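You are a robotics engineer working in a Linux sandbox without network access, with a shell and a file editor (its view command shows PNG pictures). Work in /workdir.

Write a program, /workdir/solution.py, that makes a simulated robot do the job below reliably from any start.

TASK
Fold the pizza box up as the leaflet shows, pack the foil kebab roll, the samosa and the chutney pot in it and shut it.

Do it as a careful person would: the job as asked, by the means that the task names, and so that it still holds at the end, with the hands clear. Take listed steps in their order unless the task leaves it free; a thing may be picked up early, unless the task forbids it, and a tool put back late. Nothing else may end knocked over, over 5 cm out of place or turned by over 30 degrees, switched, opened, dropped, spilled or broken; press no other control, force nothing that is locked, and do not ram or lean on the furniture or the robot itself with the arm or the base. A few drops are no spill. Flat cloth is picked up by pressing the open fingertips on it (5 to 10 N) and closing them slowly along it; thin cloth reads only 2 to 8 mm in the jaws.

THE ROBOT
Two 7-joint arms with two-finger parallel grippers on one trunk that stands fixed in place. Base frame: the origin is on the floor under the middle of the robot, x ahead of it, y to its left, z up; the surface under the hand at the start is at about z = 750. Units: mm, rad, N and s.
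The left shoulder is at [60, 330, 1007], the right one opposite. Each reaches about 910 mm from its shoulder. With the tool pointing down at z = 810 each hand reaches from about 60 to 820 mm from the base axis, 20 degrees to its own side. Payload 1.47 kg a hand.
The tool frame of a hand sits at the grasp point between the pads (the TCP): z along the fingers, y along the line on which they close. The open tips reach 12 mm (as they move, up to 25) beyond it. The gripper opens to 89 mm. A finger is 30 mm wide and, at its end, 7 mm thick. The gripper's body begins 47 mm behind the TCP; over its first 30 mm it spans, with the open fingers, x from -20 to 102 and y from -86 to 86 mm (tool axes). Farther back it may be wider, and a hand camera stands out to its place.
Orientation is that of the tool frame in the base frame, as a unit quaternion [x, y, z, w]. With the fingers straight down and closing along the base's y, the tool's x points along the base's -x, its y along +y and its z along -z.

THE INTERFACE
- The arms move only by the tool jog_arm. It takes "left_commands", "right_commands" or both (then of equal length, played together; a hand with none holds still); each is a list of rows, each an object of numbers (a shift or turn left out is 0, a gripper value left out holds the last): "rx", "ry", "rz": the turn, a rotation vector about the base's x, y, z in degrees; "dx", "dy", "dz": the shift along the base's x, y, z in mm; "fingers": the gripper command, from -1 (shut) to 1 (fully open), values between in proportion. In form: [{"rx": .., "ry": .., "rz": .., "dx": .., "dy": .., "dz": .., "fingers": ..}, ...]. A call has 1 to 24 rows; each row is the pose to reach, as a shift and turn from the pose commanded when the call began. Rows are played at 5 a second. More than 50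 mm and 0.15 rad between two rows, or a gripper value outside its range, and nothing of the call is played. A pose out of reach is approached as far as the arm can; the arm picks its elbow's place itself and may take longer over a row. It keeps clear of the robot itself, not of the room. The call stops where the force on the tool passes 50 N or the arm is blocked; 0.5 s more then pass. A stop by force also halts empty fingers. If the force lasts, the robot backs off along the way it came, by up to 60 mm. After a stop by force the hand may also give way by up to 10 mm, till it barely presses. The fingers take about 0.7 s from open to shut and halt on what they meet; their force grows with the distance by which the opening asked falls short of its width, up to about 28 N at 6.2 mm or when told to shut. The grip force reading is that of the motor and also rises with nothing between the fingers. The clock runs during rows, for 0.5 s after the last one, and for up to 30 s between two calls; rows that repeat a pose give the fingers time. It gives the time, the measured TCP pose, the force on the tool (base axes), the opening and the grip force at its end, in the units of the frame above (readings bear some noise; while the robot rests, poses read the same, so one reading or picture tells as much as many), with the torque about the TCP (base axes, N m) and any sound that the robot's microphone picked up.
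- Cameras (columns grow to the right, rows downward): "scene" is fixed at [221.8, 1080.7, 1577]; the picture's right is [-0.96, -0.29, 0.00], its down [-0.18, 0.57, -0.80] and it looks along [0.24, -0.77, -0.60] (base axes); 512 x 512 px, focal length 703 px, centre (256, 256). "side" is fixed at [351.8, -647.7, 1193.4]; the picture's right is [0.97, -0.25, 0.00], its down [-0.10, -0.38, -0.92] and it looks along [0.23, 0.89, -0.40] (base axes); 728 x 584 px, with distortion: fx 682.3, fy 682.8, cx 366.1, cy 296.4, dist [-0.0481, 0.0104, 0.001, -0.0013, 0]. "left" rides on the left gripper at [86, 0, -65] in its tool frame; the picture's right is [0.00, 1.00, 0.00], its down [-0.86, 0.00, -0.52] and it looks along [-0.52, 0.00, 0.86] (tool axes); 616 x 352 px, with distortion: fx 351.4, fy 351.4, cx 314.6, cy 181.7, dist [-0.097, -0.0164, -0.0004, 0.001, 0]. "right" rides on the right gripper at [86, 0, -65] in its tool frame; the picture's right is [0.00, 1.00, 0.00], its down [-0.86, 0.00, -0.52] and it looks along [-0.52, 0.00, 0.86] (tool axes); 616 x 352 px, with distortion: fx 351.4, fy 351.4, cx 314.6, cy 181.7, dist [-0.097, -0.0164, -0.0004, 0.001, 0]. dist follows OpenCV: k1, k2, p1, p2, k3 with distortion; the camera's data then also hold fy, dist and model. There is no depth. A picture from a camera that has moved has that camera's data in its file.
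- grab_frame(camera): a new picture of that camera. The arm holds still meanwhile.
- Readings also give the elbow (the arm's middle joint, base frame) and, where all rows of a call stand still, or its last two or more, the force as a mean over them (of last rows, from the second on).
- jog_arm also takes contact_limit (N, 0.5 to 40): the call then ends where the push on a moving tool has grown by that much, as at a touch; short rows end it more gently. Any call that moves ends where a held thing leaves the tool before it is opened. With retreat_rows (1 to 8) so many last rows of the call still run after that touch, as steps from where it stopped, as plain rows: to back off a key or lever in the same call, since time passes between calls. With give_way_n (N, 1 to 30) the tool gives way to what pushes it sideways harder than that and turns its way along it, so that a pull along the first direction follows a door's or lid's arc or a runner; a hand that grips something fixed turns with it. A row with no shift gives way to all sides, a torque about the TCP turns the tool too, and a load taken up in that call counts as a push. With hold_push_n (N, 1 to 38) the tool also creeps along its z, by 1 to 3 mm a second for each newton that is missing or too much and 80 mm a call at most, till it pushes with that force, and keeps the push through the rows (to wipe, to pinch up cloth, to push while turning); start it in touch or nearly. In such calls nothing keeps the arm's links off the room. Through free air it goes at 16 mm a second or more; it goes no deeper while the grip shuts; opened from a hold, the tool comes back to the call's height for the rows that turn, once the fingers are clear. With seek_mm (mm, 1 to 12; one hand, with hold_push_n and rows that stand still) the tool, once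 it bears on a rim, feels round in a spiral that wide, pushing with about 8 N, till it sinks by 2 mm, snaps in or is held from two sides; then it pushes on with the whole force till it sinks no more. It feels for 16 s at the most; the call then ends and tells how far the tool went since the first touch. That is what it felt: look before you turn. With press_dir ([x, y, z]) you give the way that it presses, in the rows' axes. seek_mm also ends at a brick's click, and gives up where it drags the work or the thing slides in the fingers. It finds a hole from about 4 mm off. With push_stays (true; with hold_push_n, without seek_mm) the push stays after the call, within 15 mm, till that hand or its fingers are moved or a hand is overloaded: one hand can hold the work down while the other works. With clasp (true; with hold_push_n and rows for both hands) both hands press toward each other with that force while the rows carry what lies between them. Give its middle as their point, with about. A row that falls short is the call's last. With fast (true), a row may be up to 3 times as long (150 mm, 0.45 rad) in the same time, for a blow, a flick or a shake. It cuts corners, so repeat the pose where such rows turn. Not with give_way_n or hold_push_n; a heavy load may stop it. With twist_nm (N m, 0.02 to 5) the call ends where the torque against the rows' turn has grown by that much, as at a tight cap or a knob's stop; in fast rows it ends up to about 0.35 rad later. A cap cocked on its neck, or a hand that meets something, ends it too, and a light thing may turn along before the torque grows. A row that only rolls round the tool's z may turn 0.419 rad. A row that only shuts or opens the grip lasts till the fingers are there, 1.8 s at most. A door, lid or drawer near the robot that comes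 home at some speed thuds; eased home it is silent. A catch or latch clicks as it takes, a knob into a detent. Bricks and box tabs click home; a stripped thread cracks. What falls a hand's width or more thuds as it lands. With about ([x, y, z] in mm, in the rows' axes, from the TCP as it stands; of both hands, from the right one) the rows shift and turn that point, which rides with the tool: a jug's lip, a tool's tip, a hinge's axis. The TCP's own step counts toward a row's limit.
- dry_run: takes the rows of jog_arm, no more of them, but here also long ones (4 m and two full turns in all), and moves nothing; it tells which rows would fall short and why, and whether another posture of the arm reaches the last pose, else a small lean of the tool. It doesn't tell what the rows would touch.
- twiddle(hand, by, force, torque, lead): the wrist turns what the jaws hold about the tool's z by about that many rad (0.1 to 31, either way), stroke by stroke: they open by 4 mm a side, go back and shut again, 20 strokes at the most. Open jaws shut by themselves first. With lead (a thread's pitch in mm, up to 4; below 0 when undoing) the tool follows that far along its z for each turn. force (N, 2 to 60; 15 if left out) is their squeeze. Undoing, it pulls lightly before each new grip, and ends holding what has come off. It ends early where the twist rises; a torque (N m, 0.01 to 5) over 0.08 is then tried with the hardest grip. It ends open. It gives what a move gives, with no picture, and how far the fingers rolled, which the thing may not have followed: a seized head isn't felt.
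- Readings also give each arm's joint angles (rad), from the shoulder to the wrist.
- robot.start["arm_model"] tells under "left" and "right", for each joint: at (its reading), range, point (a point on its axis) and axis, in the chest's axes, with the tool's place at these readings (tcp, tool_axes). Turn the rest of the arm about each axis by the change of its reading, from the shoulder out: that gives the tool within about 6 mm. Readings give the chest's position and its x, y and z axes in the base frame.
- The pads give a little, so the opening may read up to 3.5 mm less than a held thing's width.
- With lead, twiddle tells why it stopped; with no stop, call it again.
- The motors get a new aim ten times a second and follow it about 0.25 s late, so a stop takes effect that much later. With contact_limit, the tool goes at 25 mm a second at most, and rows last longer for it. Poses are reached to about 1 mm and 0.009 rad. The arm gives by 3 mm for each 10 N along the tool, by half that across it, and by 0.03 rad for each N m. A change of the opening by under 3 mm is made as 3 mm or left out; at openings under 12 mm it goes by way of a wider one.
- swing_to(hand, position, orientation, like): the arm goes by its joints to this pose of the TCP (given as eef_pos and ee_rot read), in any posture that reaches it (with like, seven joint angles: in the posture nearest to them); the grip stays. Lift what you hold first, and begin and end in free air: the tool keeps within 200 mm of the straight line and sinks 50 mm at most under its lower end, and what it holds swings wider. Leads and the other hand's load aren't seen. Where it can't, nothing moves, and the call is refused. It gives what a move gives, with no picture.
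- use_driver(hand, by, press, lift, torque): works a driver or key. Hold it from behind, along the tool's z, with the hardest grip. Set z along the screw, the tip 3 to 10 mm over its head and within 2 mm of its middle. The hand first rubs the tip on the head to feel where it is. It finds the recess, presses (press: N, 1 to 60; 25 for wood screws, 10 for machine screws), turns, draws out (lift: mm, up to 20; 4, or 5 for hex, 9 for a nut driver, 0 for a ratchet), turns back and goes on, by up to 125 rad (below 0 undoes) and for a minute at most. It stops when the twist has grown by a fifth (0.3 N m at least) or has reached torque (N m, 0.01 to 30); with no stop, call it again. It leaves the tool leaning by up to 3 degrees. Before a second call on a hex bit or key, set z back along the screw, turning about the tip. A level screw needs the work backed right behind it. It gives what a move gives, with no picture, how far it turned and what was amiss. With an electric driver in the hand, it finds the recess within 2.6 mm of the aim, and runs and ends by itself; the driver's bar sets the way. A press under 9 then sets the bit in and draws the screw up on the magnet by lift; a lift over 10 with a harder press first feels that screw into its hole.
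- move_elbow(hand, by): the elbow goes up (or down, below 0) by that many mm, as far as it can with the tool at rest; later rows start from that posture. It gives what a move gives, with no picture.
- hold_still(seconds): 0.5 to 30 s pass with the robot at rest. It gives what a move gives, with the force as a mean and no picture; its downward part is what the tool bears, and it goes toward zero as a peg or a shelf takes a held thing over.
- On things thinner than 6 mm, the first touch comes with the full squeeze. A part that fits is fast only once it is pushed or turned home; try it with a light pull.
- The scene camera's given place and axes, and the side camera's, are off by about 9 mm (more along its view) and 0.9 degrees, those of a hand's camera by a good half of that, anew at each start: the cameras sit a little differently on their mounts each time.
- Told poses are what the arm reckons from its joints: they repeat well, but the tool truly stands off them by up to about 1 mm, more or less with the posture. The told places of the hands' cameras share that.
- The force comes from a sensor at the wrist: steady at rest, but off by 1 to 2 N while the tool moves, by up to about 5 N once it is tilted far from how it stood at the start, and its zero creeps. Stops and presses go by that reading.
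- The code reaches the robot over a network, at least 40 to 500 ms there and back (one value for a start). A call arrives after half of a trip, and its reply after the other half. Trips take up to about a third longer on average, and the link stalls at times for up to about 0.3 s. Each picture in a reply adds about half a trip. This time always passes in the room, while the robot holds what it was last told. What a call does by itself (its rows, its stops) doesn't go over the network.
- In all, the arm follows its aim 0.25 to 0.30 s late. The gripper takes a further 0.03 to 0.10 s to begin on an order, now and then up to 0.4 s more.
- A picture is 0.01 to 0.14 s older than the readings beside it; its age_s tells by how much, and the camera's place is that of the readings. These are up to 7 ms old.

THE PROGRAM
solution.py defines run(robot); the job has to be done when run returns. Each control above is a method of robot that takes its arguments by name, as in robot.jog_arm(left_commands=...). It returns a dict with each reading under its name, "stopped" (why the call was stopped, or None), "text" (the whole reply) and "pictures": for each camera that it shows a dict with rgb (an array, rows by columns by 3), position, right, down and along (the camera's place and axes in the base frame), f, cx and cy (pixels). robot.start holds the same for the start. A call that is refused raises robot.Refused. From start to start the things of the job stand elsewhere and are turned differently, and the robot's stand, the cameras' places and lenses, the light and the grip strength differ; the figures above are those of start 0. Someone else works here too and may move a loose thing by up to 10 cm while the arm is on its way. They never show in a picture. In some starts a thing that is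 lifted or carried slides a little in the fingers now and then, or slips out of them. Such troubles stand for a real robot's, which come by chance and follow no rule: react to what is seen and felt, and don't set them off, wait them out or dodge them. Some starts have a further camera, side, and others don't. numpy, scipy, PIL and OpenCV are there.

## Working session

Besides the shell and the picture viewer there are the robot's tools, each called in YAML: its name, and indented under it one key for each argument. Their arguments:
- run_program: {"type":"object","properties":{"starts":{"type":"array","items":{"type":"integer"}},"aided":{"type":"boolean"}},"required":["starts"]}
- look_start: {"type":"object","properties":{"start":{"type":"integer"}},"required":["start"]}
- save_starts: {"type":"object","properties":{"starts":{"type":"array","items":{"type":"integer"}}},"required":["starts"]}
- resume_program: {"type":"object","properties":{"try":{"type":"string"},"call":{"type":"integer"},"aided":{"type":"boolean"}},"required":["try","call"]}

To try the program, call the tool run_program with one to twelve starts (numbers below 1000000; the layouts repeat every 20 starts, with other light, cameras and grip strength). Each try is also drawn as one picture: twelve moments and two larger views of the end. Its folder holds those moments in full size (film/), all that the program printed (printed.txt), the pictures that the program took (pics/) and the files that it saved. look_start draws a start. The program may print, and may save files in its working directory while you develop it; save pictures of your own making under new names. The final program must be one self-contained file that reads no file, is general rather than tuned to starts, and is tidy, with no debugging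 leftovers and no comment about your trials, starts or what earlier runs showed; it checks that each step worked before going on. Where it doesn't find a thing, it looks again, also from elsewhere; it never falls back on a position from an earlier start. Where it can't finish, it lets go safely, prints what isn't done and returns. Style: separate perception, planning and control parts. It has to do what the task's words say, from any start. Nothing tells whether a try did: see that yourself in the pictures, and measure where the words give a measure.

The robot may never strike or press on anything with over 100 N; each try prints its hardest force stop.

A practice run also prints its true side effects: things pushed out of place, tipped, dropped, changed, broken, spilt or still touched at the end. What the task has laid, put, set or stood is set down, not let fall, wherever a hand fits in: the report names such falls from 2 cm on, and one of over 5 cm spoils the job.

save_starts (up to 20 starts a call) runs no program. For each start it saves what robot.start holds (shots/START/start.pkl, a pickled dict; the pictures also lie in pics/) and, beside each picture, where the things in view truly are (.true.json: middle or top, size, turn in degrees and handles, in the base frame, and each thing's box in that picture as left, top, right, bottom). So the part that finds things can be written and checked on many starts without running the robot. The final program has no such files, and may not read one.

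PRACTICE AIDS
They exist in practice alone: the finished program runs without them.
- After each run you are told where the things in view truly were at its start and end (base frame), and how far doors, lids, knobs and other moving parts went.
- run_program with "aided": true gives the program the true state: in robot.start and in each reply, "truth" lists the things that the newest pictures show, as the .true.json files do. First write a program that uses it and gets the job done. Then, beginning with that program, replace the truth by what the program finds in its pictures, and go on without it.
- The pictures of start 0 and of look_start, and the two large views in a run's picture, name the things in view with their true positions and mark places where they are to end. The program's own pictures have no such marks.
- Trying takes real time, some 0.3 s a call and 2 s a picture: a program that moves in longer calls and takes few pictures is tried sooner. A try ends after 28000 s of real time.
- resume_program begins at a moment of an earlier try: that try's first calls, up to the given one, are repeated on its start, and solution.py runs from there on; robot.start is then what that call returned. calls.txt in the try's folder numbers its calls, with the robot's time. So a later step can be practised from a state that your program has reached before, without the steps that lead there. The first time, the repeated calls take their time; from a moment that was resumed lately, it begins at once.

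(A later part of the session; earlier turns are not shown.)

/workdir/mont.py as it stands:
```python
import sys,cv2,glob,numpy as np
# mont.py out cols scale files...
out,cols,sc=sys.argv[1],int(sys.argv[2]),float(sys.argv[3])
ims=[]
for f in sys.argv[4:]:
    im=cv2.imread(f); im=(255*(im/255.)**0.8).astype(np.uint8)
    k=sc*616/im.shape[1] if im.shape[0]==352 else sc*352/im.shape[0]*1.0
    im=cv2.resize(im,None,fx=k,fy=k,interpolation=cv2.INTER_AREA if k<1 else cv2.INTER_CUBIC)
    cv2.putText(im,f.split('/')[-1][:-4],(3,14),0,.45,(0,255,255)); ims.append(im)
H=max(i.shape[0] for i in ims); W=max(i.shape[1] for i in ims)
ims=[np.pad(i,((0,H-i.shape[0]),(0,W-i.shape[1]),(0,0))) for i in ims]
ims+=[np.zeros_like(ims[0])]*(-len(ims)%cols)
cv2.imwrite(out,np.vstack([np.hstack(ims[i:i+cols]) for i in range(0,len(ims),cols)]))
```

View /workdir/end141.png

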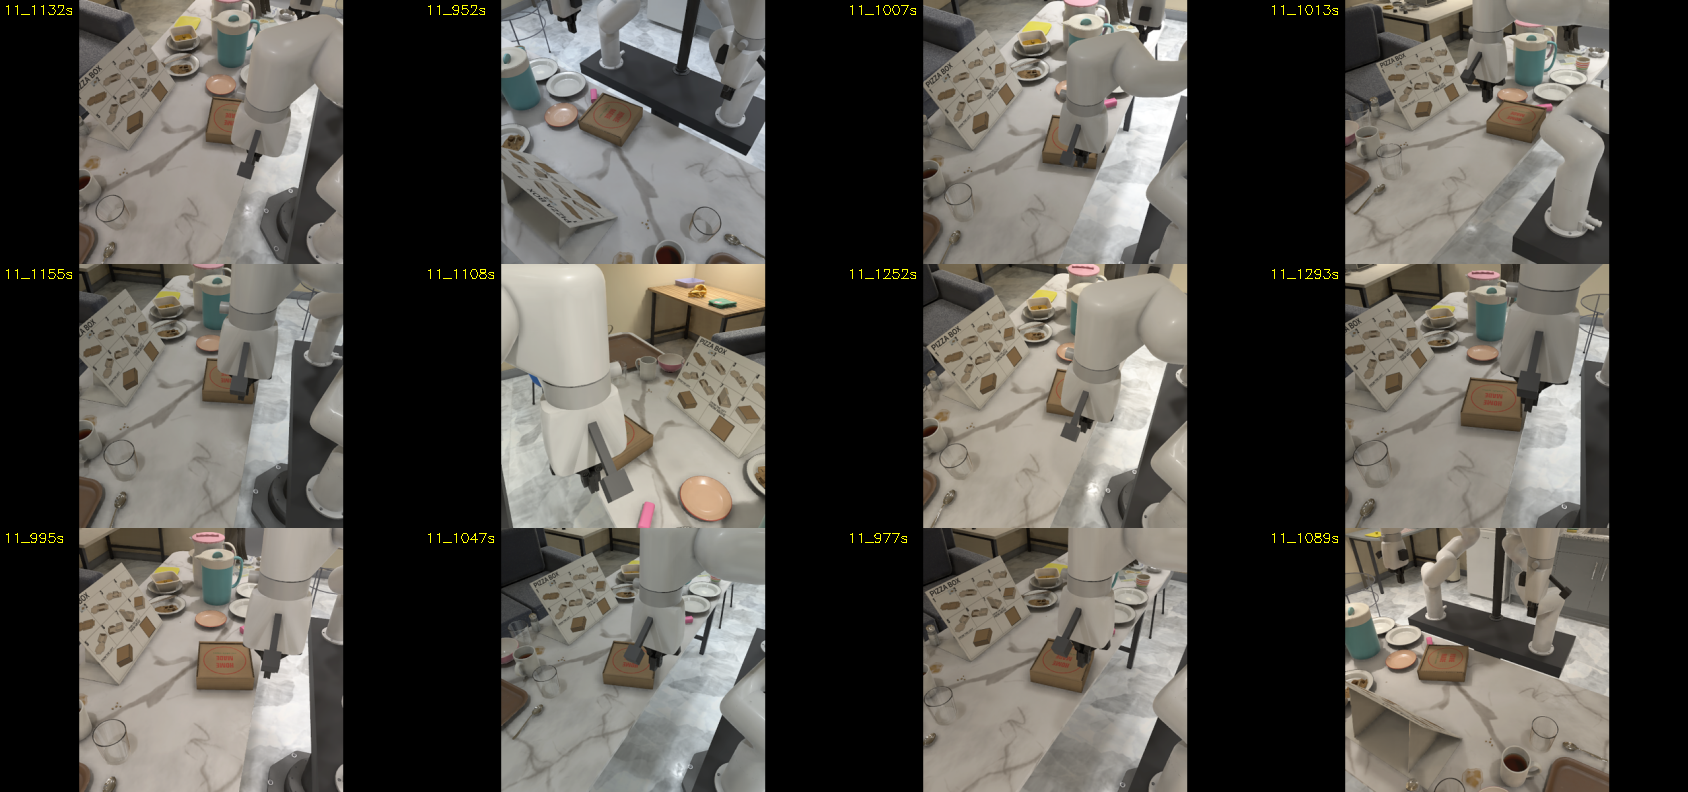

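```bash
cd /workdir && P=runs/141_start167/pics; python3 mont.py s167.png 3 0.9 $P/552_left.png $P/554_left.png $P/557_left.png $P/571_left.png $P/575_left.png $P/579_left.png $P/584_left.png $P/586_left.png $P/596_right.png; grep -n "not in the fingers" -B32 -A12 solution.py | sed -n 1,110p
```

```text
1230-            legs = {hand: (pose[0] - last[hand][0], turn_between(last[hand][1], pose[1]))
1231-                    for hand, pose in zip(paths, stage)}
1232-            count = int(max(max(norm(shift) / step, norm(spin) / self.MOST_TURN) for shift, spin in legs.values())) + 1
1233-            for hand, (shift, spin) in legs.items():
1234-                position, axes = last[hand]
1235-                rows[hand] += [(position + shift * k, Rotation.from_rotvec(spin * k).as_matrix() @ axes)
1236-                               for k in np.arange(1, count + 1) / count]
1237-                last[hand] = rows[hand][-1]
1238-        self.play(rows, gap, **options)
1239-
1240-    def move(self, hand, *poses, step=40, gap=None, **options):
1241-        self.move_both({hand: poses}, step, gap, **options)
1242-
1243-    def lower(self, hand, pose):
1244-        """Come down on a pose ever more slowly, and stop at any touch over the last stretch."""
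1245-        position, axes = pose
1246-        top, near, close = ((position + UP * min(self.aim[hand][0][2] - position[2], height), axes)
1247-                            for height in (np.inf, 90, 32))
1248-        self.move(hand, top, near)
1249-        self.move(hand, close, step=15, contact_limit=7)
1250-        self.move(hand, pose, step=2.5, contact_limit=6)
1251-
1252-    def shift(self, hand, by, step=40, gap=None):
1253-        position, axes = self.aim[hand]
1254-        self.move(hand, (position + by, axes), step=step, gap=gap)
1255-
1256-    def set_gap(self, hand, gap):
1257-        self.play({hand: [self.aim[hand]]}, gap)
1258-
1259-    def grip_card(self, hand):
1260-        self.set_gap(hand, 0)
1261-        if not 1.2 < self.gap(hand) < 6:
1262:            raise Setback("the card is not in the fingers")
1263-
1264-    def let_go(self, hand):
1265-        """Unless the jaws are shut on nothing, open them until they are well clear of what they hold."""
1266-        touching = self.gap(hand) > 1.2
1267-        while touching and self.gap(hand) < OPEN - 4:
1268-            before, touching = self.gap(hand), self.squeeze(hand) > 1
1269-            self.set_gap(hand, before + 14)
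1270-            touching = touching and self.gap(hand) > before + 5
1271-
1272-    def rise(self, hand, height, gap=None):
1273-        if self.aim[hand][0][2] < height - 1:
1274-            self.shift(hand, UP * (height - self.aim[hand][0][2]), gap=gap)
--
1644-    def press_home(self):
1645-        """Let go and press the wall's top down with a finger; gives the height at which it ends."""
1646-        self.rig.set_gap(self.HAND, 25)
1647-        self.rig.shift(self.HAND, 50 * UP)
1648-        self.rig.set_gap(self.HAND, 0)
1649-        finger = Finger(self.rig, self.box, Spot(self.HAND, (0, -90, 0), 0))
1650-        finger.lower((0, 0, 62))
1651-        for _ in range(8):
1652-            finger.go(finger.aim - 3.5 * UP)
1653-            if finger.force[2] > 29:
1654-                break
1655-        height = finger.tip[2]
1656-        finger.go((0, 0, 70), step=10)
1657-        return height
1658-
1659-
1660-class FoodHandler:
1661-    """One hand taking a food up with a light squeeze, carrying it and setting it down."""
1662-
1663-    FIRM, EMPTY = 2.0, 0.4      # the squeezes above which a hold is firm, and under which there is none
1664-    BEAR = 3.5                  # the push on a food's top with which it is slid
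1665-
1666-    def __init__(self, rig, hand, kind):
1667-        self.rig, self.hand, self.kind = rig, hand, kind
1668-        self.holds = list(kind.holds)
1669-
1670-    def tighten(self):
1671-        """Close the jaws until the hold is firm, but no farther than the food bears."""
1672-        while self.holds and self.rig.squeeze(self.hand) < self.FIRM:
1673-            self.rig.set_gap(self.hand, self.holds.pop(0))
1674-        if self.rig.squeeze(self.hand) < self.EMPTY:
1675-            self.rig.laden = False
1676:            raise Setback(f"the {self.kind.name} is not in the fingers")
1677-
1678-    def pick(self, take):
1679-        rig, hand, wide = self.rig, self.hand, self.kind.wide
1680-        rig.move(hand, take.pose(wide, back=55), gap=wide)
1681-        rig.move(hand, take.pose(wide, back=5), step=6, contact_limit=4)
1682-        rig.move(hand, take.pose(self.kind.grip), gap=self.kind.grip + 10)
1683-        rig.set_gap(hand, self.holds.pop(0))
1684-        self.tighten()
1685-        rig.laden = True
1686-        self.carry(take, 12, back=3, step=6)
1687-
1688-    def carry(self, grip, lift, back=0.0, **options):
```

View /workdir/s167.png

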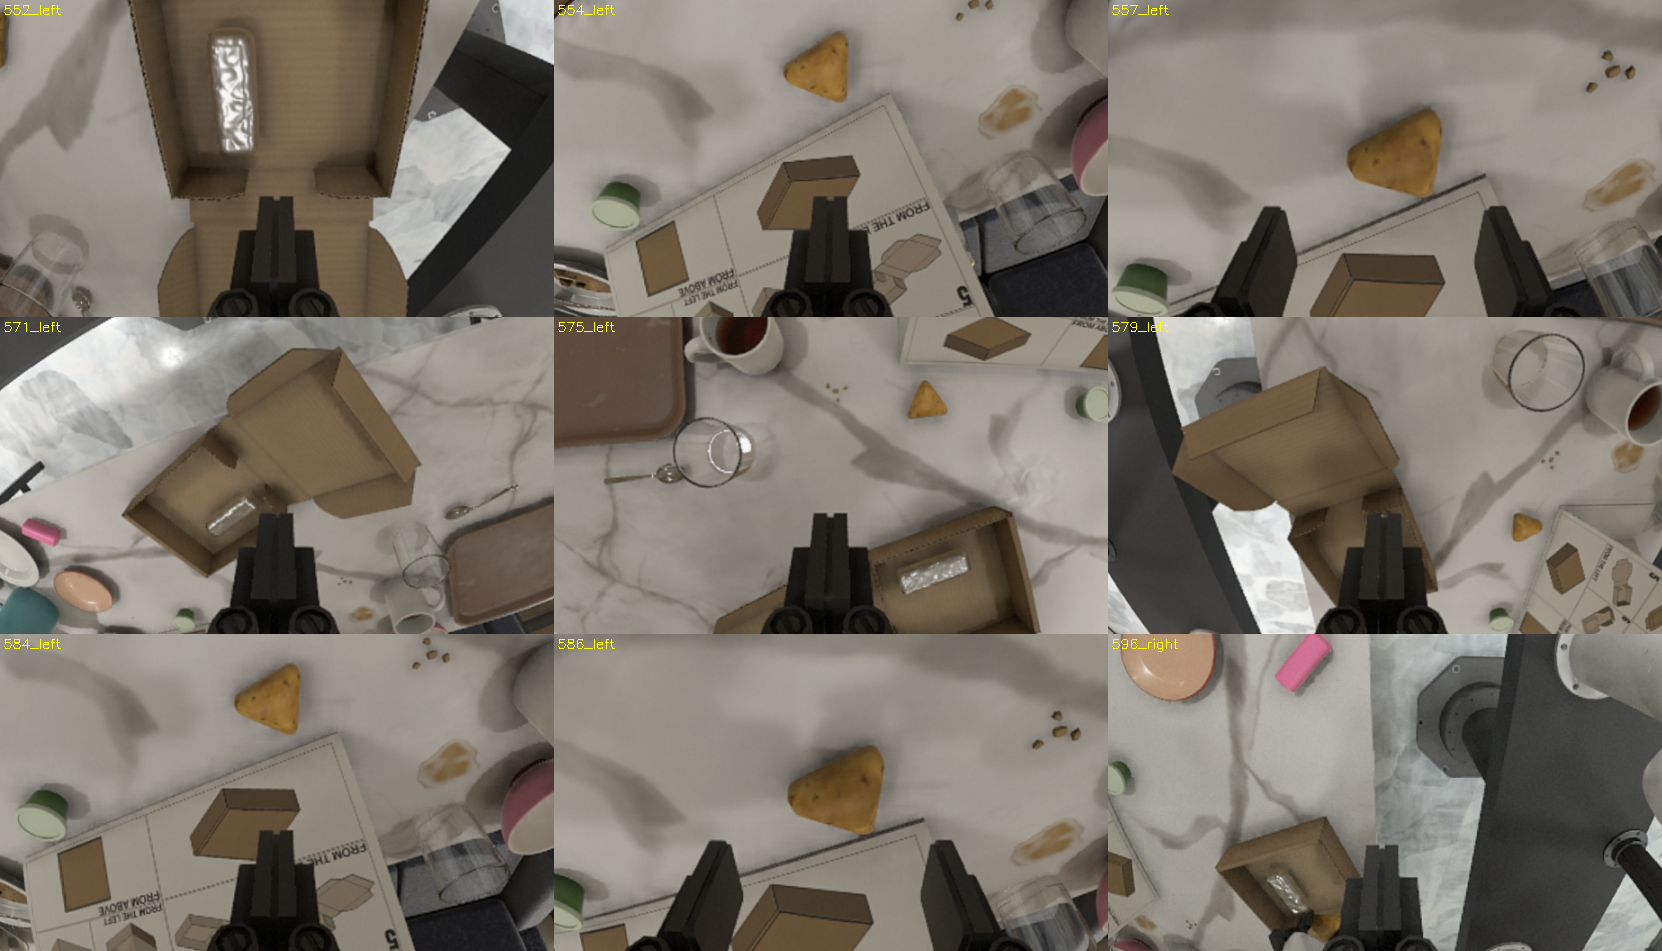

